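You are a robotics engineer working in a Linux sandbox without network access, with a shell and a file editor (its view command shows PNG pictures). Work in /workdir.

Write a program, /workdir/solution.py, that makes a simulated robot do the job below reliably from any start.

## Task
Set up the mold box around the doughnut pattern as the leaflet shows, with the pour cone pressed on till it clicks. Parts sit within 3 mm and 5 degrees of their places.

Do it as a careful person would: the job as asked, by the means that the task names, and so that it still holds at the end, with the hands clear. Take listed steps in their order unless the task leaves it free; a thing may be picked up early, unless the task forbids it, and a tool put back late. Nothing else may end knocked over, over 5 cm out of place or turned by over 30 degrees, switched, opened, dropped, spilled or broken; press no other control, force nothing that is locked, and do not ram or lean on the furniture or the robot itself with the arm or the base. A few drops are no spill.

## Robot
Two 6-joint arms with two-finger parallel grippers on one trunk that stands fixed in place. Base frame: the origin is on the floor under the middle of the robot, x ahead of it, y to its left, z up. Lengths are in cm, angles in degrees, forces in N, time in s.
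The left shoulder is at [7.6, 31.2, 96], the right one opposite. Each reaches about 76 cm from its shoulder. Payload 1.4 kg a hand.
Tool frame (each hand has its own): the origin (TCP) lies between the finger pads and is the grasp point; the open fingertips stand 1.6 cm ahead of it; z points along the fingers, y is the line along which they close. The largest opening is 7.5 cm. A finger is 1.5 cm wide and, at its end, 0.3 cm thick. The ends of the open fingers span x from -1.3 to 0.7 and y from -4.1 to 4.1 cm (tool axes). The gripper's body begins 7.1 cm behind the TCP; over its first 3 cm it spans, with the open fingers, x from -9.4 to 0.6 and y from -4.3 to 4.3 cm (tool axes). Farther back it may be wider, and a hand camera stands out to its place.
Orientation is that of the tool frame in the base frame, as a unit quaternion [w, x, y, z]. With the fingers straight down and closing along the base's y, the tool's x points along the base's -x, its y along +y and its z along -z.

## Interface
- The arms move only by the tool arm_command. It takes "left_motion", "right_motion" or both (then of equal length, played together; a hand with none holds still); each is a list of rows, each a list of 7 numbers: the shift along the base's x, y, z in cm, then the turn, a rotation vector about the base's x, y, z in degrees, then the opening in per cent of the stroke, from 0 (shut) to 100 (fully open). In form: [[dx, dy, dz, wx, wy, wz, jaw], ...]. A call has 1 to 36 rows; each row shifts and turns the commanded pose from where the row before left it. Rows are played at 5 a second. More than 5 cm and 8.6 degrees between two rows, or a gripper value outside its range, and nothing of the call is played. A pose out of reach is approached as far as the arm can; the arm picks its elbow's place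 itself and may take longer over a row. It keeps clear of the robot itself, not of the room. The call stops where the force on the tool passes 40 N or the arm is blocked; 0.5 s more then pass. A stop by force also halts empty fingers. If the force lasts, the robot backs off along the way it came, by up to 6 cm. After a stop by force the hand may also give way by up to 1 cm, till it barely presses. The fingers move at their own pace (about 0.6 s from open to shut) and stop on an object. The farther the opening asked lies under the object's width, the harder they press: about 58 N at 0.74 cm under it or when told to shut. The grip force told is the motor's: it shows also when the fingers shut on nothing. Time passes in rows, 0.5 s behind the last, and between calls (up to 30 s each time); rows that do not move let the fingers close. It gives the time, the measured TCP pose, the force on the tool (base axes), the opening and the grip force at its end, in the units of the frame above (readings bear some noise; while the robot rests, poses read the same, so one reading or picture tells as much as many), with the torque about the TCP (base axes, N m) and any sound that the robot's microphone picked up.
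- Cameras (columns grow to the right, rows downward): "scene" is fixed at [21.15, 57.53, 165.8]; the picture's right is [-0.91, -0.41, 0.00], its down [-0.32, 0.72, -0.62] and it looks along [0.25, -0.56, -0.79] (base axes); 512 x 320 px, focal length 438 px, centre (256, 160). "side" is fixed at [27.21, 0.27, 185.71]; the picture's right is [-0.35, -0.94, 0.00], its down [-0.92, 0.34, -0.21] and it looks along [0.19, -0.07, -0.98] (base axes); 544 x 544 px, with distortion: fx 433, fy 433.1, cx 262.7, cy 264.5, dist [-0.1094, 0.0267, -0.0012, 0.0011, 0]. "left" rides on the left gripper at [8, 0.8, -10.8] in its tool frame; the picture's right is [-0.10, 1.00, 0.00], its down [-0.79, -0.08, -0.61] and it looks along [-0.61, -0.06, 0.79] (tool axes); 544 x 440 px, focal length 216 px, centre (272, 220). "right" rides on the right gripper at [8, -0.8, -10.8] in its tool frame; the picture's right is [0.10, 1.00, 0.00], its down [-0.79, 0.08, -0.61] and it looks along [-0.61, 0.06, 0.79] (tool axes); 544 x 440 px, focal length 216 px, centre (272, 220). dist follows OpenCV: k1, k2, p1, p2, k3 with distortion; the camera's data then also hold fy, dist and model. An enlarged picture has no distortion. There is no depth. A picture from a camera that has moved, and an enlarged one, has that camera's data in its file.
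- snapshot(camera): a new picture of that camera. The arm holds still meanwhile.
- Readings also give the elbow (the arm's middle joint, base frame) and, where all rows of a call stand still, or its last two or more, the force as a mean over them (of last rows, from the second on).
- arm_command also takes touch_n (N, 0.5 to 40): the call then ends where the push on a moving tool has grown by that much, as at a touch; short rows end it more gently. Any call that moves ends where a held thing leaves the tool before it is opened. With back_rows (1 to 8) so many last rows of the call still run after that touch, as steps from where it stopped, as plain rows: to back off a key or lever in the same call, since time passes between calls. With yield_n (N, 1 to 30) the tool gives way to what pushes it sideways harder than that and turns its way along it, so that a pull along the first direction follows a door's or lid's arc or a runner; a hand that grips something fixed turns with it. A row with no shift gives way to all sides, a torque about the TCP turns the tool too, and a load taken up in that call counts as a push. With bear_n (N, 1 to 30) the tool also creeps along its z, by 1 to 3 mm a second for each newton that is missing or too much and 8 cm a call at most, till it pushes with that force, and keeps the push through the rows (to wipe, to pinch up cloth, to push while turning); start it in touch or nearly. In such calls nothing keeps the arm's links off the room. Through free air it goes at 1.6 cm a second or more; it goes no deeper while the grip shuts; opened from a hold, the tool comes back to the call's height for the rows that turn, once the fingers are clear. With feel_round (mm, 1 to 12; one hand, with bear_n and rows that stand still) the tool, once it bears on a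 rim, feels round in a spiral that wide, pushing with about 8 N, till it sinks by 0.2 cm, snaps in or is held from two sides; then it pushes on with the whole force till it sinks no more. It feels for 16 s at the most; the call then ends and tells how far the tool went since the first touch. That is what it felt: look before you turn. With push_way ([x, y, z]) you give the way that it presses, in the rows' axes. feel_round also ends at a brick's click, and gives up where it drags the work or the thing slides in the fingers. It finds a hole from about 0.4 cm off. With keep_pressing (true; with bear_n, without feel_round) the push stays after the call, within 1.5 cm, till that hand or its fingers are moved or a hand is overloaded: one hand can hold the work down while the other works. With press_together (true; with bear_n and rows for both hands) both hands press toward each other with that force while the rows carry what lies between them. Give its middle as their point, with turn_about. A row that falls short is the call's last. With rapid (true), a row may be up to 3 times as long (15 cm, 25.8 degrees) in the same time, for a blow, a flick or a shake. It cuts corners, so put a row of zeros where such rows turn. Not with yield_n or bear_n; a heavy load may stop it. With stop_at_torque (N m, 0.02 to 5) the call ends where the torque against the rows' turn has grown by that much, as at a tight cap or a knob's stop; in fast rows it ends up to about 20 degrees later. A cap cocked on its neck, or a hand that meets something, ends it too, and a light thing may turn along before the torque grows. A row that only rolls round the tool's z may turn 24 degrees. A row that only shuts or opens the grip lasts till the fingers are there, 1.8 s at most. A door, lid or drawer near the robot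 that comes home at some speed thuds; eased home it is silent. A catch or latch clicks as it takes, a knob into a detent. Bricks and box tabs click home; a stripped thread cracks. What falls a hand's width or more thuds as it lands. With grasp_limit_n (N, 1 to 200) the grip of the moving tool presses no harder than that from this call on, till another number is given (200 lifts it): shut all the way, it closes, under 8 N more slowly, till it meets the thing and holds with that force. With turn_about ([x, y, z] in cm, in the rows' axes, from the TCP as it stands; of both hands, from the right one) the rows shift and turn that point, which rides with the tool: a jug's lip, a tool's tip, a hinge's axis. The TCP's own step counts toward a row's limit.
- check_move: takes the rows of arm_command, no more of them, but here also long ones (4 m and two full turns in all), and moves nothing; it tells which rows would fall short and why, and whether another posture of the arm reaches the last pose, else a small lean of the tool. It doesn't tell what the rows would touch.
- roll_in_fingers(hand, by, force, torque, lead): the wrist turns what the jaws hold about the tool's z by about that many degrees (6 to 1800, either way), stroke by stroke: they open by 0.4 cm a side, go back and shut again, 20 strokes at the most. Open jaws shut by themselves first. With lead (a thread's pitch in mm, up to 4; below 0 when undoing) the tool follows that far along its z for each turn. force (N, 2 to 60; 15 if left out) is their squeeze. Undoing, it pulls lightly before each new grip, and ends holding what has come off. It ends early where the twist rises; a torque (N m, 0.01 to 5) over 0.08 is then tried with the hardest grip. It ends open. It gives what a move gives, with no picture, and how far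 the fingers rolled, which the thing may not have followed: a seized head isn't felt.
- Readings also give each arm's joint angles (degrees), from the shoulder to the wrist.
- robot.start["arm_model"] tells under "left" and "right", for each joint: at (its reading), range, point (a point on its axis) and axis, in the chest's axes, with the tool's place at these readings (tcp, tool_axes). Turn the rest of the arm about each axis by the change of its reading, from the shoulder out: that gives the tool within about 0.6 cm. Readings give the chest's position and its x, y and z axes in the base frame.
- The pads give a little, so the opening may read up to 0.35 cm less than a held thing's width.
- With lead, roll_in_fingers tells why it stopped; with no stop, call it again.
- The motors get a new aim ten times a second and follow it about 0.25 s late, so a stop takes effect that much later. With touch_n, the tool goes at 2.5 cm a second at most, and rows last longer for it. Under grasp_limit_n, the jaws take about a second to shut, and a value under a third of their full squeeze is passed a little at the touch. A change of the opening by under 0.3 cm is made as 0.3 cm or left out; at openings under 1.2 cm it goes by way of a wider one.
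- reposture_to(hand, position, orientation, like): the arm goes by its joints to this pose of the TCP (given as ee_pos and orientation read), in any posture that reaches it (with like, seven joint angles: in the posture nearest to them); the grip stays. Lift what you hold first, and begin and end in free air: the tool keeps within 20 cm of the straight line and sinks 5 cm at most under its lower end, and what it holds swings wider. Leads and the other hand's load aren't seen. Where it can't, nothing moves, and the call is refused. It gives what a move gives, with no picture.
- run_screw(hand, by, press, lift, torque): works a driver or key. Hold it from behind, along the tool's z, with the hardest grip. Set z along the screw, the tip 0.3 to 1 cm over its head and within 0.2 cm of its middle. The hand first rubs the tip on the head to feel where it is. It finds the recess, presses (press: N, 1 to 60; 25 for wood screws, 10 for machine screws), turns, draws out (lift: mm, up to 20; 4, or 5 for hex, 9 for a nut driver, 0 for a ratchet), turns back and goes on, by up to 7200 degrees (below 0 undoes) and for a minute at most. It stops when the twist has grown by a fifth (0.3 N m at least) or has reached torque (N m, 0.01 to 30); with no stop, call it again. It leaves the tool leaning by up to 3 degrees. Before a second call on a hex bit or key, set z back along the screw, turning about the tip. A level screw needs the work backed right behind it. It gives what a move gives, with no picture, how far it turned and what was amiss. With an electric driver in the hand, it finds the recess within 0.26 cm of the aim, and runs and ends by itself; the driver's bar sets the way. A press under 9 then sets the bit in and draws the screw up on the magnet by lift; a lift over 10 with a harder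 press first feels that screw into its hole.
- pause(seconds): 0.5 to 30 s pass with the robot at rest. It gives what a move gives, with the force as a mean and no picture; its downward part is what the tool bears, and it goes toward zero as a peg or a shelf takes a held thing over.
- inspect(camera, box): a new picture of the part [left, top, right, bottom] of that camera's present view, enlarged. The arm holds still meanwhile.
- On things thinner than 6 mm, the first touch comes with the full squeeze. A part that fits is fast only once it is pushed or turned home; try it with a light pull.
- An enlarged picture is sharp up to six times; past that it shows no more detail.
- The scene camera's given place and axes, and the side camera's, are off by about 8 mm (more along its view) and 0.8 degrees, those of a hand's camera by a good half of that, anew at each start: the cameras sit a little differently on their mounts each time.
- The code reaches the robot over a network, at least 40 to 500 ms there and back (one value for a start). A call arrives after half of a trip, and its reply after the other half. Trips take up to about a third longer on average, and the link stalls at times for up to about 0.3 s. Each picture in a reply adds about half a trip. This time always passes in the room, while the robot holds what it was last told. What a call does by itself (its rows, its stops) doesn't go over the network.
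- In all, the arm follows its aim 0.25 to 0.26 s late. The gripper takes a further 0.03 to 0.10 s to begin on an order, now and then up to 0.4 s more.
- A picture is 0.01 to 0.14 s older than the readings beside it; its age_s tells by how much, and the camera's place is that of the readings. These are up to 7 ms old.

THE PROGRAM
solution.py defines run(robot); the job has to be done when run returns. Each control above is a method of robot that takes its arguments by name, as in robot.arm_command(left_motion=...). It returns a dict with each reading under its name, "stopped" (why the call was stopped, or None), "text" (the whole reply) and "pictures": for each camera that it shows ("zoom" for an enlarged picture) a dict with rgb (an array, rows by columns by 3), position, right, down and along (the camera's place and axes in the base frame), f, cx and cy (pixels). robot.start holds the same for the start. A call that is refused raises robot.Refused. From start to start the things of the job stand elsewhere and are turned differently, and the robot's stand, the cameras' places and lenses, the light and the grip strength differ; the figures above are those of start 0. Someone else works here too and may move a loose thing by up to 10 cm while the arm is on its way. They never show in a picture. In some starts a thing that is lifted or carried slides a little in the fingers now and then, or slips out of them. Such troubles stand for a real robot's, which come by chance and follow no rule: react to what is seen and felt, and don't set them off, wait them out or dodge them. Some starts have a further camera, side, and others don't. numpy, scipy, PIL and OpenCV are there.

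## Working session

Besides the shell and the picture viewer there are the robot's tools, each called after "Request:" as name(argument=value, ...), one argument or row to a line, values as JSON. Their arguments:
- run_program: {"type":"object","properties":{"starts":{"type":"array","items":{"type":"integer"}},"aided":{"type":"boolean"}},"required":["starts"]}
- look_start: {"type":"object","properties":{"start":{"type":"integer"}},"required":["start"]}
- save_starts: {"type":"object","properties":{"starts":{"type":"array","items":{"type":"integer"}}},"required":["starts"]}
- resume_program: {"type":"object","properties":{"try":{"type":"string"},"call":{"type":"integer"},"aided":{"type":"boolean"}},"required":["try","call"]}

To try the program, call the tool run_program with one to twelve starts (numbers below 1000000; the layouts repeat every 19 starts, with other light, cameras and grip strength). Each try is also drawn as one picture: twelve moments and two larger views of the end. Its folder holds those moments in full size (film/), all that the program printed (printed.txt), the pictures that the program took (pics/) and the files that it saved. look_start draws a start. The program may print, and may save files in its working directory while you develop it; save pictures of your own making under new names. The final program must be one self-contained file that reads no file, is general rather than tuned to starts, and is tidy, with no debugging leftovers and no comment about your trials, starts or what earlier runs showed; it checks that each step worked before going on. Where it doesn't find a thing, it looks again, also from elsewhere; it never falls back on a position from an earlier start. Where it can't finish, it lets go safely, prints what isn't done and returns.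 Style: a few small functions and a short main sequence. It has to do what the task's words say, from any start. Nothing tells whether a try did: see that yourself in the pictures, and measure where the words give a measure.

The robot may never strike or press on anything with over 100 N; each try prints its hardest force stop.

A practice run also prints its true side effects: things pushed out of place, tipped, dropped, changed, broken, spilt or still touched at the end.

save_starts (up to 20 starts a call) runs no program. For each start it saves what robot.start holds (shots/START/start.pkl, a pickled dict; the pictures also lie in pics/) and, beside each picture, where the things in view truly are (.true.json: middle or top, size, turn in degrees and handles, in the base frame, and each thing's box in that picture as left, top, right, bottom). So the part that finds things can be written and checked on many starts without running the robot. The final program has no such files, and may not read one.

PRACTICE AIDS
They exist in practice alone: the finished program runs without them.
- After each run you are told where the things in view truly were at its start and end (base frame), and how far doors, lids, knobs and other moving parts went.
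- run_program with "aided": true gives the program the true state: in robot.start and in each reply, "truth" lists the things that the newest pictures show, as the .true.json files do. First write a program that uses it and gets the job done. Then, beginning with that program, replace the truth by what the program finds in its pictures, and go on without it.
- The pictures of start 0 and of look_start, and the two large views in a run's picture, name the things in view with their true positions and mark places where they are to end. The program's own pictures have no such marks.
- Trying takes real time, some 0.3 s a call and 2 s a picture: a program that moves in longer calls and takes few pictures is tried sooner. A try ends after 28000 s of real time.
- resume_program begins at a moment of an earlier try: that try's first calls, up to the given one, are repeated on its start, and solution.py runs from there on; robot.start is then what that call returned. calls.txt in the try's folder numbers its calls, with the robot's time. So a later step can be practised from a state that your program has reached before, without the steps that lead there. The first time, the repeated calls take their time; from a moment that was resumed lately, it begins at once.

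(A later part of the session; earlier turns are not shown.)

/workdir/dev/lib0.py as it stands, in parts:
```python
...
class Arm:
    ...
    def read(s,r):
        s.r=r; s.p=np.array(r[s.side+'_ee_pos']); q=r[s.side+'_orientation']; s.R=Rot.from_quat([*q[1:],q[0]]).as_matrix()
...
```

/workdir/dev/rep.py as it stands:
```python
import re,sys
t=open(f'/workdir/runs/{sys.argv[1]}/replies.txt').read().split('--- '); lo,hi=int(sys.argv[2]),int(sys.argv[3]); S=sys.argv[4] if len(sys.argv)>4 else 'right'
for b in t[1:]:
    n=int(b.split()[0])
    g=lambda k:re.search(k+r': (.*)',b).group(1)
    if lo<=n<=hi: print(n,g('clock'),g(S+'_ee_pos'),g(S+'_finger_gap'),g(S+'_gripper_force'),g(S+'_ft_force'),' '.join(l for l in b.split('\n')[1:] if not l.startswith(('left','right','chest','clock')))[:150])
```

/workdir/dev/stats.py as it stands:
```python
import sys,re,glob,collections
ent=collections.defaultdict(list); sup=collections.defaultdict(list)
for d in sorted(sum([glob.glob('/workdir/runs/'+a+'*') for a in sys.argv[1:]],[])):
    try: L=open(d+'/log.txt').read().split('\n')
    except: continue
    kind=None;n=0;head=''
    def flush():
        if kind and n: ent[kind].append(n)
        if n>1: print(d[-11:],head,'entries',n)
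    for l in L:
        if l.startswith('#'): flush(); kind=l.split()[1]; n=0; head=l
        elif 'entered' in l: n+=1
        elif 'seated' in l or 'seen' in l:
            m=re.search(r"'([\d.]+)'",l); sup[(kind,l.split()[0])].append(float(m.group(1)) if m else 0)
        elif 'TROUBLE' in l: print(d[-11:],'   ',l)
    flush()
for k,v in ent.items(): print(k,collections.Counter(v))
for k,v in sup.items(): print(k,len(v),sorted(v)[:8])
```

View /workdir/pics/a.png

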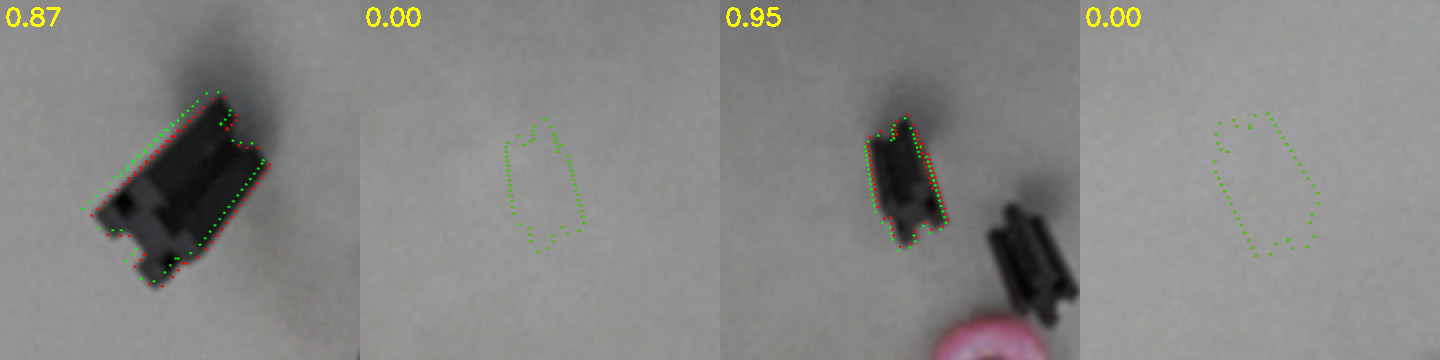

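Request:
run_program(
  starts=[117,118,119,120,121,122,123,124,125,126,127,128],
)

```text
start 117: the program ran to its end; ended at 1203 s after 478 calls; force stops 0; side effects: none; picture: runs/068_start117/film.png
truly, at the start (base frame, cm): doughnut pattern middle [40.2, -33.2, 74.9], turned 97.0 degrees; corner post middle [36.5, -12.5, 77.5], turned 146.0 degrees; corner post middle [50.8, -23.2, 77.5], turned 47.0 degrees; corner post middle [44.3, -13.5, 77.5], turned 179.0 degrees; corner post middle [50.4, -31.8, 77.5], turned -25.0 degrees; mold panel middle [51.7, 27.4, 77.3], turned 12.0 degrees; mold panel middle [52.4, 23.9, 77.3], turned 12.0 degrees; mold panel middle [53.2, 20.4, 77.3], turned 12.0 degrees; mold panel middle [53.9, 16.9, 77.3], turned 12.0 degrees; pour cone middle [56.8, -28.2, 75.8], turned -119.0 degrees; letter c block middle [36.8, -48.5, 75.6], turned -90.0 degrees; display sign middle [44.8, 56.2, 83.5], turned 180.0 degrees; letter a block middle [36.8, -41.0, 75.6], turned -90.0 degrees; letter t block middle [45.3, -48.5, 75.6], turned -90.0 degrees; sign rest middle [44.8, 56.5, 75.0], turned -90.0 degrees; letter m block middle [45.3, -41.0, 75.6], turned -90.0 degrees
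truly, at the end (base frame, cm): doughnut pattern middle [47.9, 0.5, 77.1], turned 138.0 degrees; corner post middle [53.8, -5.5, 78.3], turned 90.0 degrees; corner post middle [41.8, 6.5, 78.3], turned 90.0 degrees; corner post middle [41.8, -5.5, 78.3], turned -180.0 degrees; corner post middle [53.8, 6.5, 78.3], turned 0.0 degrees; mold panel middle [53.8, 0.6, 79.0], turned -90.0 degrees; mold panel middle [41.8, 0.6, 79.0], turned -90.0 degrees; mold panel middle [47.9, -5.6, 79.0], turned 0.0 degrees; mold panel middle [47.9, 6.5, 79.0], turned -1.0 degrees; pour cone middle [47.8, 0.5, 79.8], turned -79.0 degrees; letter a block middle [36.8, -41.0, 75.6], turned -90.0 degrees; letter c block middle [36.8, -48.5, 75.6], turned -90.0 degrees; letter m block middle [45.3, -41.0, 75.6], turned -90.0 degrees; display sign middle [44.8, 56.2, 83.5], turned 180.0 degrees; letter t block middle [45.3, -48.5, 75.6], turned -90.0 degrees; brass thumb nut middle [53.8, -46.0, 74.7], turned 180.0 degrees
The mold box is set up.

start 118: the program ran to its end; ended at 1252 s after 496 calls; force stops 0; side effects: none; picture: runs/068_start118/film.png
truly, at the start (base frame, cm): doughnut pattern middle [53.5, -26.9, 74.9], turned -166.0 degrees; corner post middle [34.9, -34.7, 77.5], turned 20.0 degrees; corner post middle [60.4, -15.1, 77.5], turned -76.0 degrees; corner post middle [28.8, -11.1, 77.5], turned -155.0 degrees; corner post middle [49.7, -40.7, 77.5], turned 60.0 degrees; mold panel middle [56.6, 17.0, 77.3], turned -15.0 degrees; mold panel middle [55.6, 13.5, 77.3], turned -15.0 degrees; mold panel middle [54.7, 10.0, 77.3], turned -15.0 degrees; mold panel middle [53.7, 6.5, 77.3], turned -15.0 degrees; pour cone middle [42.5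, -23.8, 75.8], turned 61.0 degrees; display sign middle [44.8, 46.2, 83.5], turned 180.0 degrees; tube lid middle [35.8, 56.0, 74.7], turned 180.0 degrees; sign rest middle [44.8, 46.5, 75.0], turned -90.0 degrees; tube lid middle [44.6, 56.0, 74.7], turned 180.0 degrees; letter a block middle [36.8, -51.0, 75.6], turned -90.0 degrees; letter c block middle [36.8, -58.5, 75.6], turned -90.0 degrees
truly, at the end (base frame, cm): doughnut pattern middle [47.9, -9.4, 77.1], turned -135.0 degrees; corner post middle [53.8, -3.5, 78.3], turned 90.0 degrees; corner post middle [53.8, -15.5, 78.3], turned -91.0 degrees; corner post middle [41.8, -15.5, 78.3], turned -180.0 degrees; corner post middle [41.8, -3.5, 78.3], turned 90.0 degrees; mold panel middle [47.9, -15.5, 79.0], turned 0.0 degrees; mold panel middle [41.8, -9.5, 79.0], turned -90.0 degrees; mold panel middle [47.9, -3.5, 79.0], turned -1.0 degrees; mold panel middle [53.8, -9.6, 79.0], turned 90.0 degrees; pour cone middle [47.8, -9.5, 79.8], turned 74.0 degrees; display sign middle [44.8, 46.2, 83.5], turned 180.0 degrees; letter a block middle [36.8, -51.0, 75.6], turned -90.0 degrees; sign rest middle [44.8, 46.5, 75.0], turned -90.0 degrees; letter m block middle [45.3, -51.0, 75.6], turned -90.0 degrees; letter c block middle [36.8, -58.5, 75.6], turned -90.0 degrees; tube lid middle [44.6, 56.0, 74.7], turned 180.0 degrees
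The mold box is set up.

start 119: the program ran to its end; ended at 1856 s after 661 calls; force stops 3, the hardest at 40 N; side effects: none; picture: runs/068_start119/film.png
truly, at the start (base frame, cm): doughnut pattern middle [37.6, -14.9, 74.9], turned 162.0 degrees; corner post middle [57.3, -29.2, 77.5], turned -46.0 degrees; corner post middle [60.7, -3.4, 77.5], turned 61.0 degrees; corner post middle [44.5, -26.1, 77.5], turned -128.0 degrees; corner post middle [46.2, -12.4, 77.5], turned -135.0 degrees; mold panel middle [58.9, 26.4, 77.3], turned -14.0 degrees; mold panel middle [58.0, 22.9, 77.3], turned -14.0 degrees; mold panel middle [57.1, 19.4, 77.3], turned -14.0 degrees; mold panel middle [56.3, 15.9, 77.3], turned -14.0 degrees; pour cone middle [46.2, -18.6, 75.8], turned 137.0 degrees; letter c block middle [36.8, -48.5, 75.6], turned -90.0 degrees; letter a block middle [36.8, -41.0, 75.6], turned -90.0 degrees; display sign middle [44.8, 56.2, 83.5], turned 180.0 degrees; letter t block middle [45.3, -48.5, 75.6], turned -90.0 degrees; letter m block middle [45.3, -41.0, 75.6], turned -90.0 degrees; sign rest middle [44.8, 56.5, 75.0], turned -90.0 degrees
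truly, at the end (base frame, cm): doughnut pattern middle [47.9, 0.6, 77.1], turned -165.0 degrees; corner post middle [53.8, -5.5, 78.3], turned 0.0 degrees; corner post middle [41.8, -5.5, 78.3], turned 0.0 degrees; corner post middle [41.8, 6.5, 78.3], turned -89.0 degrees; corner post middle [53.8, 6.5, 78.3], turned -90.0 degrees; mold panel middle [41.8, 0.5, 79.0], turned -90.0 degrees; mold panel middle [47.9, 6.5, 79.0], turned -1.0 degrees; mold panel middle [47.9, -5.5, 79.0], turned 0.0 degrees; mold panel middle [53.8, 0.5, 79.0], turned -90.0 degrees; pour cone middle [47.8, 0.5, 79.8], turned 96.0 degrees; display sign middle [44.8, 56.2, 83.5], turned 180.0 degrees; letter a block middle [36.8, -41.0, 75.6], turned -90.0 degrees; letter c block middle [36.8, -48.5, 75.6], turned -90.0 degrees; letter m block middle [45.3, -41.0, 75.6], turned -90.0 degrees; sign rest middle [44.8, 56.5, 75.0], turned -90.0 degrees; letter t block middle [45.3, -48.5, 75.6], turned -90.0 degrees
#94 Setback: the doughnut is not where it was.
The mold box is set up.

start 120: the program ran to its end; ended at 1379 s after 508 calls; force stops 0; side effects: none; picture: runs/068_start120/film.png
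truly, at the start (base frame, cm): doughnut pattern middle [37.0, -8.7, 74.9], turned 12.0 degrees; corner post middle [70.8, 4.4, 77.5], turned -114.0 degrees; corner post middle [60.3, -26.2, 77.5], turned -176.0 degrees; corner post middle [46.0, -23.0, 77.5], turned 17.0 degrees; corner post middle [52.9, -18.6, 77.5], turned 67.0 degrees; mold panel middle [46.0, 24.0, 77.3], turned 33.0 degrees; mold panel middle [47.9, 21.0, 77.3], turned 33.0 degrees; mold panel middle [49.9, 17.9, 77.3], turned 33.0 degrees; mold panel middle [51.8, 14.9, 77.3], turned 33.0 degrees; pour cone middle [45.3, -12.0, 75.8], turned 102.0 degrees; display sign middle [54.8, 56.2, 83.5], turned 180.0 degrees; letter c block middle [46.8, -48.5, 75.6], turned -90.0 degrees; letter a block middle [46.8, -41.0, 75.6], turned -90.0 degrees; tube lid middle [45.8, 66.0, 74.7], turned 180.0 degrees; sign rest middle [54.8, 56.5, 75.0], turned -90.0 degrees; slotted block middle [48.9, 19.5, 74.8], turned -57.0 degrees
truly, at the end (base frame, cm): doughnut pattern middle [57.8, 0.6, 77.1], turned 3.0 degrees; corner post middle [63.8, 6.5, 78.3], turned -90.0 degrees; corner post middle [63.8, -5.5, 78.3], turned 180.0 degrees; corner post middle [51.8, 6.5, 78.3], turned 0.0 degrees; corner post middle [51.8, -5.5, 78.3], turned 90.0 degrees; mold panel middle [51.8, 0.5, 79.0], turned -90.0 degrees; mold panel middle [57.9, 6.4, 79.0], turned 0.0 degrees; mold panel middle [63.8, 0.5, 79.0], turned 90.0 degrees; mold panel middle [57.9, -5.5, 79.0], turned 0.0 degrees; pour cone middle [57.8, 0.5, 79.8], turned 109.0 degrees; display sign middle [54.8, 56.2, 83.5], turned 180.0 degrees; letter a block middle [46.8, -41.0, 75.6], turned -90.0 degrees; letter c block middle [46.8, -48.5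, 75.6], turned -90.0 degrees; sign rest middle [54.8, 56.5, 75.0], turned -90.0 degrees; tube lid middle [45.8, 66.0, 74.7], turned 180.0 degrees; slotted block middle [48.9, 19.4, 74.8], turned -57.0 degrees
The mold box is set up.

start 121: the program ran to its end; ended at 1398 s after 500 calls; force stops 0; side effects: none; picture: runs/068_start121/film.png
truly, at the start (base frame, cm): doughnut pattern middle [28.5, -23.8, 74.9], turned -69.0 degrees; corner post middle [39.9, -16.7, 77.5], turned 50.0 degrees; corner post middle [35.2, -22.4, 77.5], turned -127.0 degrees; corner post middle [43.3, -23.1, 77.5], turned 12.0 degrees; corner post middle [40.5, -12.4, 77.5], turned -95.0 degrees; mold panel middle [33.9, 31.0, 77.3], turned 27.0 degrees; mold panel middle [35.5, 27.8, 77.3], turned 27.0 degrees; mold panel middle [37.1, 24.6, 77.3], turned 27.0 degrees; mold panel middle [38.8, 21.4, 77.3], turned 27.0 degrees; pour cone middle [53.1, -19.6, 75.8], turned 56.0 degrees; slotted block middle [36.3, 26.2, 74.8], turned -63.0 degrees; letter a block middle [36.8, -36.0, 75.6], turned -90.0 degrees; mold base middle [47.8, 5.5, 76.5], turned -90.0 degrees; letter m block middle [45.3, -36.0, 75.6], turned -90.0 degrees; letter c block middle [36.8, -43.5, 75.6], turned -90.0 degrees; letter t block middle [45.3, -43.5, 75.6], turned -90.0 degrees
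truly, at the end (base frame, cm): doughnut pattern middle [47.9, 5.5, 77.1], turned -86.0 degrees; corner post middle [41.8, 11.5, 78.3], turned 90.0 degrees; corner post middle [53.8, -0.5, 78.3], turned -90.0 degrees; corner post middle [41.8, -0.5, 78.3], turned 0.0 degrees; corner post middle [53.8, 11.5, 78.3], turned 0.0 degrees; mold panel middle [53.8, 5.6, 79.0], turned -90.0 degrees; mold panel middle [41.8, 5.6, 79.0], turned -90.0 degrees; mold panel middle [47.9, -0.5, 79.0], turned 0.0 degrees; mold panel middle [47.9, 11.5, 79.0], turned -1.0 degrees; pour cone middle [47.8, 5.5, 79.8], turned 84.0 degrees; letter c block middle [36.8, -43.5, 75.6], turned -90.0 degrees; letter a block middle [36.8, -36.0, 75.6], turned -90.0 degrees; letter t block middle [45.3, -43.5, 75.6], turned -90.0 degrees; letter m block middle [45.3, -36.0, 75.6], turned -90.0 degrees; slotted block middle [36.4, 26.2, 74.8], turned -63.0 degrees; display sign middle [44.8, 61.2, 83.5], turned 180.0 degrees
The mold box is set up.

start 122: the program ran to its end; ended at 1409 s after 501 calls; force stops 0; side effects: none; picture: runs/068_start122/film.png
truly, at the start (base frame, cm): doughnut pattern middle [41.8, -28.7, 74.9], turned -129.0 degrees; corner post middle [52.7, 21.4, 77.5], turned -146.0 degrees; corner post middle [38.7, -14.9, 77.5], turned 0.0 degrees; corner post middle [61.1, -10.7, 77.5], turned 55.0 degrees; corner post middle [61.0, -22.4, 77.5], turned -153.0 degrees; mold panel middle [45.0, 29.5, 77.3], turned -22.0 degrees; mold panel middle [43.6, 26.1, 77.3], turned -22.0 degrees; mold panel middle [42.3, 22.8, 77.3], turned -22.0 degrees; mold panel middle [41.0, 19.4, 77.3], turned -22.0 degrees; pour cone middle [35.9, -8.5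, 75.8], turned -140.0 degrees; letter a block middle [41.8, -36.0, 75.6], turned -90.0 degrees; letter m block middle [50.3, -36.0, 75.6], turned -90.0 degrees; display sign middle [49.8, 61.2, 83.5], turned 180.0 degrees; letter c block middle [41.8, -43.5, 75.6], turned -90.0 degrees; slotted block middle [43.0, 24.5, 74.8], turned -112.0 degrees; letter t block middle [50.3, -43.5, 75.6], turned -90.0 degrees
truly, at the end (base frame, cm): doughnut pattern middle [52.9, 5.5, 77.1], turned -105.0 degrees; corner post middle [58.8, 11.5, 78.3], turned 180.0 degrees; corner post middle [46.8, 11.5, 78.3], turned 90.0 degrees; corner post middle [46.8, -0.5, 78.3], turned 0.0 degrees; corner post middle [58.8, -0.5, 78.3], turned 180.0 degrees; mold panel middle [52.9, -0.6, 79.0], turned 0.0 degrees; mold panel middle [52.9, 11.5, 79.0], turned 0.0 degrees; mold panel middle [46.9, 5.4, 79.0], turned -90.0 degrees; mold panel middle [58.8, 5.6, 79.0], turned -90.0 degrees; pour cone middle [52.8, 5.5, 79.8], turned -114.0 degrees; letter c block middle [41.8, -43.5, 75.6], turned -90.0 degrees; letter a block middle [41.8, -36.0, 75.6], turned -90.0 degrees; letter t block middle [50.3, -43.5, 75.6], turned -90.0 degrees; letter m block middle [50.3, -36.0, 75.6], turned -90.0 degrees; slotted block middle [43.0, 24.5, 74.8], turned -112.0 degrees; display sign middle [49.8, 61.2, 83.5], turned 180.0 degrees
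The mold box is set up.

start 123: the program ran to its end; ended at 1663 s after 620 calls; force stops 0; side effects: none; picture: runs/068_start123/film.png
truly, at the start (base frame, cm): doughnut pattern middle [52.0, -8.7, 74.9], turned 81.0 degrees; corner post middle [47.0, -22.5, 77.5], turned -113.0 degrees; corner post middle [40.0, -13.2, 77.5], turned -112.0 degrees; corner post middle [48.7, -15.6, 77.5], turned 23.0 degrees; corner post middle [68.2, -15.6, 77.5], turned 116.0 degrees; mold panel middle [40.9, 30.9, 77.3], turned 3.0 degrees; mold panel middle [41.1, 27.3, 77.3], turned 3.0 degrees; mold panel middle [41.3, 23.7, 77.3], turned 3.0 degrees; mold panel middle [41.5, 20.1, 77.3], turned 3.0 degrees; pour cone middle [32.2, -0.8, 75.8], turned -113.0 degrees; letter c block middle [36.8, -43.5, 75.6], turned -90.0 degrees; letter a block middle [36.8, -36.0, 75.6], turned -90.0 degrees; slotted block middle [41.2, 25.5, 74.8], turned -87.0 degrees; mold base middle [47.8, 5.5, 76.5], turned -90.0 degrees; letter t block middle [45.3, -43.5, 75.6], turned -90.0 degrees; letter m block middle [45.3, -36.0, 75.6], turned -90.0 degrees
truly, at the end (base frame, cm): doughnut pattern middle [47.8, 5.5, 77.1], turned 77.0 degrees; corner post middle [53.8, -0.5, 78.3], turned -90.0 degrees; corner post middle [41.8, 11.5, 78.3], turned -90.0 degrees; corner post middle [53.8, 11.5, 78.3], turned 90.0 degrees; corner post middle [41.8, -0.5, 78.3], turned 90.0 degrees; mold panel middle [53.8, 5.6, 79.0], turned -90.0 degrees; mold panel middle [41.9, 5.5, 79.0], turned -90.0 degrees; mold panel middle [47.9, -0.5, 79.0], turned 0.0 degrees; mold panel middle [47.9, 11.5, 79.0], turned 0.0 degrees; pour cone middle [47.8, 5.5, 79.8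], turned -128.0 degrees; letter c block middle [36.8, -43.5, 75.6], turned -90.0 degrees; letter a block middle [36.8, -36.0, 75.6], turned -90.0 degrees; letter m block middle [45.3, -36.0, 75.6], turned -90.0 degrees; letter t block middle [45.3, -43.5, 75.6], turned -90.0 degrees; display sign middle [44.8, 61.2, 83.5], turned 180.0 degrees; slotted block middle [41.2, 25.4, 74.8], turned -87.0 degrees
#130 Setback: the cone is not where it was.
The mold box is set up.

start 124: the program ran to its end; ended at 1480 s after 497 calls; force stops 0; side effects: none; picture: runs/068_start124/film.png
truly, at the start (base frame, cm): doughnut pattern middle [42.1, -27.4, 74.9], turned -147.0 degrees; corner post middle [42.8, -16.0, 77.5], turned -100.0 degrees; corner post middle [55.2, -25.2, 77.5], turned 14.0 degrees; corner post middle [56.0, -14.7, 77.5], turned 107.0 degrees; corner post middle [74.8, -15.6, 77.5], turned -144.0 degrees; mold panel middle [46.8, 33.4, 77.3], turned -11.0 degrees; mold panel middle [46.1, 29.9, 77.3], turned -11.0 degrees; mold panel middle [45.3, 26.4, 77.3], turned -11.0 degrees; mold panel middle [44.6, 22.8, 77.3], turned -11.0 degrees; pour cone middle [49.7, -14.3, 75.8], turned -19.0 degrees; letter a block middle [41.8, -36.0, 75.6], turned -90.0 degrees; mold base middle [52.8, 5.5, 76.5], turned -90.0 degrees; slotted block middle [45.7, 28.1, 74.8], turned -101.0 degrees; letter m block middle [50.3, -36.0, 75.6], turned -90.0 degrees; letter c block middle [41.8, -43.5, 75.6], turned -90.0 degrees; letter t block middle [50.3, -43.5, 75.6], turned -90.0 degrees
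truly, at the end (base frame, cm): doughnut pattern middle [52.9, 5.5, 77.1], turned -99.0 degrees; corner post middle [58.8, 11.5, 78.3], turned -90.0 degrees; corner post middle [58.8, -0.5, 78.3], turned 0.0 degrees; corner post middle [46.8, 11.5, 78.3], turned -179.0 degrees; corner post middle [46.8, -0.5, 78.3], turned 180.0 degrees; mold panel middle [46.9, 5.5, 79.0], turned -90.0 degrees; mold panel middle [52.8, -0.5, 79.0], turned 0.0 degrees; mold panel middle [52.8, 11.5, 79.0], turned -1.0 degrees; mold panel middle [58.8, 5.6, 79.0], turned -90.0 degrees; pour cone middle [52.8, 5.5, 79.8], turned 11.0 degrees; letter c block middle [41.8, -43.5, 75.6], turned -90.0 degrees; letter a block middle [41.8, -36.0, 75.6], turned -90.0 degrees; letter t block middle [50.3, -43.5, 75.6], turned -90.0 degrees; letter m block middle [50.3, -36.0, 75.6], turned -90.0 degrees; display sign middle [49.8, 61.2, 83.5], turned 180.0 degrees; slotted block middle [45.7, 28.1, 74.8], turned -101.0 degrees
The mold box is set up.

start 125: the program ran to its end; ended at 1444 s after 508 calls; force stops 0; side effects: none; picture: runs/068_start125/film.png
truly, at the start (base frame, cm): doughnut pattern middle [34.0, -11.4, 74.9], turned 110.0 degrees; corner post middle [65.9, -22.1, 77.5], turned -158.0 degrees; corner post middle [48.3, -15.6, 77.5], turned -116.0 degrees; corner post middle [60.8, 18.0, 77.5], turned 109.0 degrees; corner post middle [47.4, -20.6, 77.5], turned -127.0 degrees; mold panel middle [40.7, 38.9, 77.3], turned -25.0 degrees; mold panel middle [39.2, 35.6, 77.3], turned -25.0 degrees; mold panel middle [37.6, 32.4, 77.3], turned -25.0 degrees; mold panel middle [36.1, 29.1, 77.3], turned -25.0 degrees; pour cone middle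 [31.1, 13.4, 75.8], turned 151.0 degrees; letter c block middle [36.8, -38.5, 75.6], turned -90.0 degrees; mold base middle [47.8, 10.5, 76.5], turned -90.0 degrees; letter a block middle [36.8, -31.0, 75.6], turned -90.0 degrees; slotted block middle [38.4, 34.0, 74.8], turned -115.0 degrees; letter t block middle [45.3, -38.5, 75.6], turned -90.0 degrees; letter m block middle [45.3, -31.0, 75.6], turned -90.0 degrees
truly, at the end (base frame, cm): doughnut pattern middle [47.7, 10.4, 77.1], turned 141.0 degrees; corner post middle [53.8, 4.5, 78.3], turned 180.0 degrees; corner post middle [53.8, 16.5, 78.3], turned -90.0 degrees; corner post middle [41.8, 4.5, 78.3], turned 180.0 degrees; corner post middle [41.8, 16.5, 78.3], turned -90.0 degrees; mold panel middle [41.8, 10.5, 79.0], turned -90.0 degrees; mold panel middle [47.9, 4.4, 79.0], turned 0.0 degrees; mold panel middle [47.9, 16.5, 79.0], turned 0.0 degrees; mold panel middle [53.8, 10.6, 79.0], turned -90.0 degrees; pour cone middle [47.8, 10.5, 79.8], turned 149.0 degrees; letter c block middle [36.8, -38.5, 75.6], turned -90.0 degrees; letter a block middle [36.8, -31.0, 75.6], turned -90.0 degrees; slotted block middle [38.4, 34.0, 74.8], turned -115.0 degrees; letter t block middle [45.3, -38.5, 75.6], turned -90.0 degrees; letter m block middle [45.3, -31.0, 75.6], turned -90.0 degrees; printing bed middle [45.8, -60.0, 75.9], turned -90.0 degrees
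The mold box is set up.

start 126: the program ran to its end; ended at 1483 s after 501 calls; force stops 0; side effects: none; picture: runs/068_start126/film.png
truly, at the start (base frame, cm): doughnut pattern middle [57.8, -14.4, 74.9], turned 176.0 degrees; corner post middle [41.5, -18.9, 77.5], turned -42.0 degrees; corner post middle [47.7, -17.8, 77.5], turned -126.0 degrees; corner post middle [54.2, -24.2, 77.5], turned -134.0 degrees; corner post middle [33.5, -18.8, 77.5], turned 49.0 degrees; mold panel middle [57.3, 23.7, 77.3], turned -27.0 degrees; mold panel middle [55.7, 20.5, 77.3], turned -27.0 degrees; mold panel middle [54.0, 17.3, 77.3], turned -27.0 degrees; mold panel middle [52.4, 14.0, 77.3], turned -27.0 degrees; pour cone middle [31.0, -6.0, 75.8], turned -99.0 degrees; display sign middle [44.8, 56.2, 83.5], turned 180.0 degrees; sign rest middle [44.8, 56.5, 75.0], turned -90.0 degrees; tube lid middle [35.8, 66.0, 74.7], turned 180.0 degrees; mold base middle [47.8, 0.5, 76.5], turned -90.0 degrees; letter a block middle [36.8, -41.0, 75.6], turned -90.0 degrees; tube lid middle [44.6, 66.0, 74.7], turned 180.0 degrees
truly, at the end (base frame, cm): doughnut pattern middle [47.9, 0.5, 77.1], turned -169.0 degrees; corner post middle [53.8, 6.5, 78.3], turned 0.0 degrees; corner post middle [41.8, 6.5, 78.3], turned -91.0 degrees; corner post middle [53.8, -5.5, 78.3], turned 179.0 degrees; corner post middle [41.8, -5.5, 78.3], turned 90.0 degrees; mold panel middle [47.9, 6.5, 79.0], turned 0.0 degrees; mold panel middle [41.7, 0.5, 79.0], turned -90.0 degrees; mold panel middle [47.8, -5.5, 79.0], turned 0.0 degrees; mold panel middle [53.8, 0.6, 79.0], turned -91.0 degrees; pour cone middle [47.8, 0.5, 79.8], turned -70.0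 degrees; letter a block middle [36.8, -41.0, 75.6], turned -90.0 degrees; letter c block middle [36.8, -48.5, 75.6], turned -90.0 degrees; display sign middle [44.8, 56.2, 83.5], turned 180.0 degrees; letter m block middle [45.3, -41.0, 75.6], turned -90.0 degrees; letter t block middle [45.3, -48.5, 75.6], turned -90.0 degrees; brass thumb nut middle [53.8, -46.0, 74.7], turned 180.0 degrees
The mold box is set up.

start 127: the program ran to its end; ended at 1471 s after 527 calls; force stops 0; side effects: none; picture: runs/068_start127/film.png
truly, at the start (base frame, cm): doughnut pattern middle [40.9, -23.2, 74.9], turned 51.0 degrees; corner post middle [62.0, -11.6, 77.5], turned -48.0 degrees; corner post middle [55.6, -20.9, 77.5], turned 44.0 degrees; corner post middle [56.2, -25.3, 77.5], turned -24.0 degrees; corner post middle [57.3, -12.3, 77.5], turned 96.0 degrees; mold panel middle [38.3, 31.2, 77.3], turned 16.0 degrees; mold panel middle [39.3, 27.7, 77.3], turned 16.0 degrees; mold panel middle [40.2, 24.3, 77.3], turned 16.0 degrees; mold panel middle [41.2, 20.8, 77.3], turned 16.0 degrees; pour cone middle [48.8, -7.8, 75.8], turned 178.0 degrees; slotted block middle [39.7, 26.0, 74.8], turned -74.0 degrees; letter a block middle [41.8, -36.0, 75.6], turned -90.0 degrees; letter m block middle [50.3, -36.0, 75.6], turned -90.0 degrees; mold base middle [52.8, 5.5, 76.5], turned -90.0 degrees; letter c block middle [41.8, -43.5, 75.6], turned -90.0 degrees; letter t block middle [50.3, -43.5, 75.6], turned -90.0 degrees
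truly, at the end (base frame, cm): doughnut pattern middle [52.9, 5.5, 77.1], turned 66.0 degrees; corner post middle [46.8, -0.5, 78.3], turned -90.0 degrees; corner post middle [58.8, 11.4, 78.3], turned 0.0 degrees; corner post middle [58.8, -0.6, 78.3], turned -90.0 degrees; corner post middle [46.8, 11.5, 78.3], turned 90.0 degrees; mold panel middle [46.8, 5.4, 79.0], turned -90.0 degrees; mold panel middle [52.9, -0.6, 79.0], turned 0.0 degrees; mold panel middle [58.8, 5.4, 79.0], turned -90.0 degrees; mold panel middle [52.9, 11.4, 79.0], turned -1.0 degrees; pour cone middle [52.8, 5.5, 79.8], turned -170.0 degrees; letter a block middle [41.8, -36.0, 75.6], turned -90.0 degrees; letter c block middle [41.8, -43.5, 75.6], turned -90.0 degrees; display sign middle [49.8, 61.2, 83.5], turned 180.0 degrees; slotted block middle [39.8, 25.8, 74.8], turned -74.0 degrees; letter m block middle [50.3, -36.0, 75.6], turned -90.0 degrees; letter t block middle [50.3, -43.5, 75.6], turned -90.0 degrees
The mold box is set up.

start 128: the program ran to its end; ended at 1427 s after 537 calls; force stops 0; side effects: none; picture: runs/068_start128/film.png
truly, at the start (base frame, cm): doughnut pattern middle [37.0, 2.7, 74.9], turned 134.0 degrees; corner post middle [41.1, -31.6, 77.5], turned -153.0 degrees; corner post middle [57.7, -8.8, 77.5], turned -18.0 degrees; corner post middle [49.1, -9.8, 77.5], turned -89.0 degrees; corner post middle [50.8, -23.8, 77.5], turned -128.0 degrees; mold panel middle [45.2, 29.6, 77.3], turned -6.0 degrees; mold panel middle [44.9, 26.1, 77.3], turned -6.0 degrees; mold panel middle [44.5, 22.5, 77.3], turned -6.0 degrees; mold panel middle [44.2, 18.9, 77.3], turned -6.0 degrees; pour cone middle [56.3, -26.6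, 75.8], turned -72.0 degrees; slotted block middle [44.7, 24.3, 74.8], turned -96.0 degrees; mold base middle [52.8, 5.5, 76.5], turned -90.0 degrees; letter a block middle [41.8, -36.0, 75.6], turned -90.0 degrees; letter m block middle [50.3, -36.0, 75.6], turned -90.0 degrees; letter c block middle [41.8, -43.5, 75.6], turned -90.0 degrees; letter t block middle [50.3, -43.5, 75.6], turned -90.0 degrees
truly, at the end (base frame, cm): doughnut pattern middle [52.8, 5.5, 77.1], turned 145.0 degrees; corner post middle [46.8, -0.5, 78.3], turned 180.0 degrees; corner post middle [58.8, 11.5, 78.3], turned 0.0 degrees; corner post middle [46.8, 11.5, 78.3], turned -90.0 degrees; corner post middle [58.8, -0.6, 78.3], turned -90.0 degrees; mold panel middle [46.9, 5.4, 79.0], turned -90.0 degrees; mold panel middle [58.8, 5.6, 79.0], turned -90.0 degrees; mold panel middle [52.9, -0.6, 79.0], turned 0.0 degrees; mold panel middle [52.9, 11.5, 79.0], turned 0.0 degrees; pour cone middle [52.8, 5.5, 79.8], turned -2.0 degrees; letter c block middle [41.8, -43.5, 75.6], turned -90.0 degrees; letter a block middle [41.8, -36.0, 75.6], turned -90.0 degrees; letter t block middle [50.3, -43.5, 75.6], turned -90.0 degrees; letter m block middle [50.3, -36.0, 75.6], turned -90.0 degrees; display sign middle [49.8, 61.2, 83.5], turned 180.0 degrees; slotted block middle [44.7, 24.3, 74.8], turned -96.0 degrees
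The mold box is set up.
```

```bash
cd /workdir/dev; python3 stats.py 068 2>&1 | tail -30 | cut -c1-200; for r in /workdir/runs/068_*; do echo -n "${r: -3}:$(grep -c -i -E 'click|snap' $r/replies.txt) "; done; echo; grep -h -i -E 'click|snap|thud|heard|sound' /workdir/runs/068_*/replies.txt | sed 's/[0-9.]\+/N/g' | sort | uniq -c; python3 - <<'E'
T=open('/workdir/runs/068_start119/replies.txt').read().split('--- ')[1:]
print([b.split()[0] for b in T if 'stopped in row' in b])
E
grep -n '^#' /workdir/runs/068_start119/log.txt | cut -c1-100
```

```text
68_start119     TROUBLE 94 the doughnut is not where it was
68_start119 #372 panel l0.7 t25 a0 h-11>-87 [57. 14.]>[55. -2.] entries 7
68_start120 #120 cone r0.5 t35 a-0 h30>36 [ 47. -12.]>[58.  2.] entries 2
68_start121 #364 panel l0.6 t25 a0 h26>-91 [37. 28.]>[43.  5.] entries 3
68_start123     TROUBLE 130 the cone is not where it was
68_start124 #114 cone r0.6 t30 a-0 h22>44 [ 51. -16.]>[54.  4.] entries 2
68_start125 #270 panel l0.9 t25 a0 h-26>-91 [36. 30.]>[54. 11.] entries 2
68_start127 #392 panel l0.5 t25 a0 h17>-89 [38. 29.]>[47.  3.] entries 2
68_start128 #123 cone r0.6 t30 a-0 h-30>41 [ 54. -28.]>[52.  4.] entries 2
doughnut Counter({1: 12})
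cone Counter({1: 9, 2: 3})
post Counter({1: 48})
panel Counter({1: 44, 2: 2, 7: 1, 3: 1})
('doughnut', 'seen') 25 [0, 0.68, 0.7, 0.73, 0.74, 0.78, 0.81, 0.83]
('doughnut', 'seated') 12 [0.64, 0.67, 0.68, 0.69, 0.69, 0.7, 0.7, 0.73]
('cone', 'seen') 25 [0, 0.87, 0.89, 0.9, 0.9, 0.91, 0.91, 0.91]
('post', 'seen') 96 [0.66, 0.68, 0.68, 0.69, 0.69, 0.69, 0.69, 0.69]
('post', 'seated') 48 [0.74, 0.76, 0.77, 0.79, 0.79, 0.8, 0.8, 0.8]
('panel', 'seen') 96 [0.81, 0.81, 0.83, 0.83, 0.85, 0.85, 0.85, 0.86]
('panel', 'seated') 48 [0.72, 0.74, 0.76, 0.77, 0.77, 0.77, 0.8, 0.8]
117:1 118:1 119:1 120:1 121:1 122:1 123:1 124:1 125:1 126:1 127:1 128:1 
     12 heard: snap
['398', '429', '440']
3:#88 doughnut l1.0 t20 a-0 h-59>-42 [ 40. -18.]>[49. -2.]
8:#177 doughnut r1.1 t20 a-0 h-0>33 [ 41. -24.]>[49. -2.]
16:#209 cone r0.4 t20 a-0 h74>33 [ 49. -21.]>[49. -2.]
23:#240 post r0.6 t50 a0 h-37>3 [ 60. -31.]>[56. -8.]
33:#271 post l0.3 t50 a0 h-45>3 [ 48. -15.]>[55.  4.]
41:#304 post r1.2 t40 a0 h64>3 [62. -5.]>[44. -8.]
49:#336 post l0.7 t55 a0 h-35>3 [ 47. -28.]>[43.  4.]
59:#372 panel l0.7 t25 a0 h-11>-87 [57. 14.]>[55. -2.]
79:#471 panel l0.5 t25 a0 h-11>3 [58. 18.]>[50. -8.]
87:#510 panel l0.4 t25 a0 h-11>3 [58. 21.]>[49.  4.]
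95:#542 panel l0.4 t25 a0 h-11>-87 [59. 25.]>[43. -2.]
```

```bash
cd /workdir/dev; ls src; wc -l src/*; cat build.sh; python3 rep.py 068_start119 385 470 left | head -120
```

```text
10_geometry.py
20_shapes.py
30_vision.py
40_arm.py
50_finding.py
60_planning.py
70_bench.py
80_handling.py
90_main.py
   91 src/10_geometry.py
  130 src/20_shapes.py
  219 src/30_vision.py
  241 src/40_arm.py
  218 src/50_finding.py
  157 src/60_planning.py
  240 src/70_bench.py
  320 src/80_handling.py
   40 src/90_main.py
 1656 total
#!/bin/bash
# usage: build.sh [extra files appended for development]
cd /workdir/dev; cat src/*.py "$@" > /workdir/solution.py; cat src/*.py > sol.py; python3 -m py_compile /workdir/solution.py
385 1088.8 [51.17, 0.62, 94.11] 0.41 52.6 [-0.1, 0.0, -1.8] 
386 1092.3 [51.29, 0.59, 94.38] 0.41 53.5 [1.6, -1.1, 0.0] 
388 1094.0 [52.32, -1.05, 89.92] 0.41 53.1 [2.1, -0.8, -0.3] 
389 1097.5 [52.32, -1.04, 89.84] 0.41 52.5 [2.1, -0.9, 0.2] 
392 1099.6 [52.22, -1.05, 88.89] 0.41 52.7 [0.3, -0.5, 0.8] 
393 1103.1 [52.36, -1.13, 88.79] 0.41 53.2 [-3.3, 1.5, -0.9] 
394 1106.6 [52.24, -1.11, 88.47] 0.41 53.7 [-1.3, 0.3, -1.3] 
395 1110.1 [52.4, -1.21, 88.87] 0.41 52.7 [-2.0, 1.2, 0.2] 
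396 1118.1 [51.83, -1.03, 87.47] 0.41 53.6 [6.4, -2.8, -0.4] 
397 1123.2 [53.85, -1.11, 86.34] 0.41 53.0 [2.7, -1.9, -2.4] 
398 1125.8 [53.11, -0.69, 87.55] 0.41 53.2 [5.4, -3.4, 0.9] stops so far: 1, the hardest at 40 N stopped in row 7 (left hand): the force on the tool passed its limit at 40 N (the readings are from after the sto
399 1127.3 [52.16, -1.05, 89.58] 0.41 53.1 [5.2, -3.9, -1.2] stops so far: 1, the hardest at 40 N 
400 1130.8 [52.39, -1.08, 89.94] 0.41 53.4 [5.7, -1.2, -0.6] stops so far: 1, the hardest at 40 N 
403 1132.9 [52.32, -0.93, 88.94] 0.41 53.1 [1.0, -0.8, 1.0] stops so far: 1, the hardest at 40 N 
404 1136.4 [52.44, -1.09, 89.01] 0.41 52.9 [-2.5, 3.1, -0.7] stops so far: 1, the hardest at 40 N 
405 1139.9 [52.28, -0.95, 88.75] 0.41 53.3 [0.8, -1.0, 0.1] stops so far: 1, the hardest at 40 N 
406 1147.8 [51.78, -0.96, 87.49] 0.41 52.7 [3.6, -1.2, -1.7] stops so far: 1, the hardest at 40 N 
407 1152.9 [53.82, -1.1, 86.89] 0.41 53.2 [-5.3, 2.9, -3.4] stops so far: 1, the hardest at 40 N 
408 1155.2 [53.53, -0.99, 88.43] 0.41 52.6 [-1.5, 1.0, -1.3] stops so far: 1, the hardest at 40 N 
409 1156.7 [51.96, -0.95, 89.31] 0.41 53.6 [6.6, -3.3, -1.4] stops so far: 1, the hardest at 40 N 
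410 1160.2 [52.2, -1.16, 89.83] 0.41 53.3 [1.7, -1.1, -0.1] stops so far: 1, the hardest at 40 N 
411 1163.7 [52.31, -1.11, 90.14] 0.41 53.3 [-2.8, 2.4, -0.7] stops so far: 1, the hardest at 40 N 
414 1165.8 [52.14, -1.02, 88.68] 0.41 53.2 [-3.6, 3.5, -0.2] stops so far: 1, the hardest at 40 N 
415 1169.3 [52.3, -1.22, 88.71] 0.41 53.1 [-3.0, 2.1, 0.2] stops so far: 1, the hardest at 40 N 
416 1177.3 [51.79, -1.17, 87.53] 0.41 52.5 [-2.6, 2.1, -1.8] stops so far: 1, the hardest at 40 N 
417 1182.3 [54.17, -1.28, 86.99] 0.41 53.6 [-5.0, 2.1, -2.2] stops so far: 1, the hardest at 40 N 
418 1184.5 [54.21, -1.2, 88.79] 0.41 52.9 [-6.7, 2.7, -1.5] stops so far: 1, the hardest at 40 N 
419 1186.0 [51.95, -0.86, 89.26] 0.41 53.0 [5.8, -3.6, 0.4] stops so far: 1, the hardest at 40 N 
420 1189.5 [52.17, -1.08, 89.69] 0.41 52.8 [2.0, -1.9, 0.8] stops so far: 1, the hardest at 40 N 
421 1193.0 [52.32, -1.12, 90.13] 0.41 52.3 [-2.4, 1.0, -1.7] stops so far: 1, the hardest at 40 N 
422 1196.5 [52.24, -1.13, 89.97] 0.41 53.0 [-1.8, 1.1, 0.2] stops so far: 1, the hardest at 40 N 
425 1198.6 [52.38, -1.35, 88.84] 0.41 52.8 [0.2, 0.5, 1.2] stops so far: 1, the hardest at 40 N 
426 1202.1 [52.41, -1.32, 88.59] 0.41 53.1 [-2.3, 2.6, -1.6] stops so far: 1, the hardest at 40 N 
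427 1210.0 [51.83, -1.18, 87.45] 0.41 52.9 [0.5, 1.3, -2.6] stops so far: 1, the hardest at 40 N 
428 1215.1 [54.76, -1.72, 87.48] 0.41 52.9 [-2.7, 1.6, 0.0] stops so far: 1, the hardest at 40 N 
429 1217.3 [55.05, -1.8, 88.99] 0.41 52.9 [6.2, -3.1, -0.3] stops so far: 2, the hardest at 40 N stopped in row 7 (left hand): the force on the tool passed its limit at 40 N (the readings are from after the sto
430 1218.7 [51.91, -1.04, 89.19] 0.41 53.3 [5.8, -3.1, -0.1] stops so far: 2, the hardest at 40 N 
431 1222.2 [52.23, -1.1, 89.93] 0.41 52.5 [0.9, -1.0, 0.7] stops so far: 2, the hardest at 40 N 
434 1224.2 [52.5, -0.99, 88.7] 0.41 52.7 [-4.0, 2.3, -0.4] stops so far: 2, the hardest at 40 N 
435 1227.8 [52.53, -0.96, 88.46] 0.41 53.1 [-0.2, 0.6, -1.4] stops so far: 2, the hardest at 40 N 
436 1231.2 [52.6, -0.92, 88.71] 0.41 52.5 [-2.8, 1.9, -0.5] stops so far: 2, the hardest at 40 N 
437 1234.8 [52.55, -0.97, 88.63] 0.41 52.9 [0.7, -0.7, 0.0] stops so far: 2, the hardest at 40 N 
438 1242.7 [51.99, -0.87, 87.66] 0.41 53.5 [-4.7, 2.5, -1.7] stops so far: 2, the hardest at 40 N 
439 1247.8 [54.85, -1.61, 87.15] 0.41 52.7 [-4.7, 3.0, -2.1] stops so far: 2, the hardest at 40 N 
440 1250.0 [54.68, -1.51, 86.66] 0.41 52.7 [-4.0, 2.9, -5.0] stops so far: 3, the hardest at 40 N stopped in row 8 (left hand): the force on the tool passed its limit at 40 N (the readings are from after the sto
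441 1251.5 [51.77, -0.85, 89.85] 0.41 53.0 [6.0, -3.7, -1.0] stops so far: 3, the hardest at 40 N 
442 1255.0 [52.13, -1.08, 90.47] 0.41 52.5 [-0.3, -0.4, 0.2] stops so far: 3, the hardest at 40 N 
443 1258.6 [52.13, -1.01, 90.24] 0.41 53.1 [0.3, -0.9, 0.8] stops so far: 3, the hardest at 40 N 
444 1262.1 [52.29, -1.09, 90.05] 0.41 53.5 [-0.7, 0.0, -0.6] stops so far: 3, the hardest at 40 N 
447 1264.1 [52.01, -1.32, 88.63] 0.41 52.8 [-0.2, -0.3, 0.9] stops so far: 3, the hardest at 40 N 
448 1267.6 [52.04, -1.37, 88.35] 0.41 53.1 [2.1, -0.6, 0.3] stops so far: 3, the hardest at 40 N 
449 1271.1 [52.18, -1.29, 88.54] 0.41 52.6 [1.9, -0.6, 0.1] stops so far: 3, the hardest at 40 N 
450 1279.0 [51.7, -1.31, 87.44] 0.41 53.2 [-1.1, 2.9, -1.9] stops so far: 3, the hardest at 40 N 
451 1284.1 [53.69, -1.11, 86.84] 0.41 52.8 [-6.3, 2.9, -1.4] stops so far: 3, the hardest at 40 N 
452 1286.3 [53.92, -1.19, 88.81] 0.41 53.1 [-6.3, 3.9, -1.2] stops so far: 3, the hardest at 40 N 
453 1287.8 [52.02, -0.93, 89.2] 0.41 52.4 [5.8, -4.0, -1.1] stops so far: 3, the hardest at 40 N 
454 1291.3 [52.29, -1.08, 89.88] 0.41 52.7 [-0.6, 0.2, -1.7] stops so far: 3, the hardest at 40 N 
457 1293.3 [51.97, -0.78, 88.37] 0.41 52.5 [3.6, -2.9, -1.0] stops so far: 3, the hardest at 40 N 
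458 1296.8 [52.2, -0.89, 88.75] 0.41 53.2 [0.4, 0.1, -0.8] stops so far: 3, the hardest at 40 N 
459 1300.4 [52.25, -0.81, 88.75] 0.41 52.7 [-4.0, 1.4, -0.9] stops so far: 3, the hardest at 40 N 
460 1303.9 [52.04, -0.8, 88.52] 0.41 52.7 [-1.3, -0.4, -0.9] stops so far: 3, the hardest at 40 N 
461 1311.8 [51.74, -0.98, 87.52] 0.41 53.4 [1.8, -0.7, 0.0] stops so far: 3, the hardest at 40 N 
462 1316.9 [53.55, -0.87, 86.74] 0.41 52.8 [-5.2, 1.7, -2.8] stops so far: 3, the hardest at 40 N 
463 1319.4 [53.62, -1.06, 85.62] 0.41 52.8 [-1.7, 0.8, -2.3] stops so far: 3, the hardest at 40 N 
464 1321.9 [53.57, -1.16, 84.36] 0.41 52.6 [6.8, -4.4, 0.6] stops so far: 3, the hardest at 40 N 
465 1324.5 [53.63, -1.24, 82.92] 0.41 52.6 [4.1, -1.5, -1.2] stops so far: 3, the hardest at 40 N 
466 1327.0 [53.61, -1.33, 81.99] 0.41 52.7 [-2.9, 1.9, 1.1] stops so far: 3, the hardest at 40 N 
467 1329.1 [53.67, -1.41, 82.07] 0.41 53.6 [-5.1, 2.5, -0.4] stops so far: 3, the hardest at 40 N 
468 1330.4 [53.64, -1.46, 82.06] 1.9 0.0 [-3.1, 1.7, 1.0] stops so far: 3, the hardest at 40 N 
469 1332.1 [53.53, -1.45, 86.1] 1.9 0.1 [-5.5, 2.8, -0.2] stops so far: 3, the hardest at 40 N 
```

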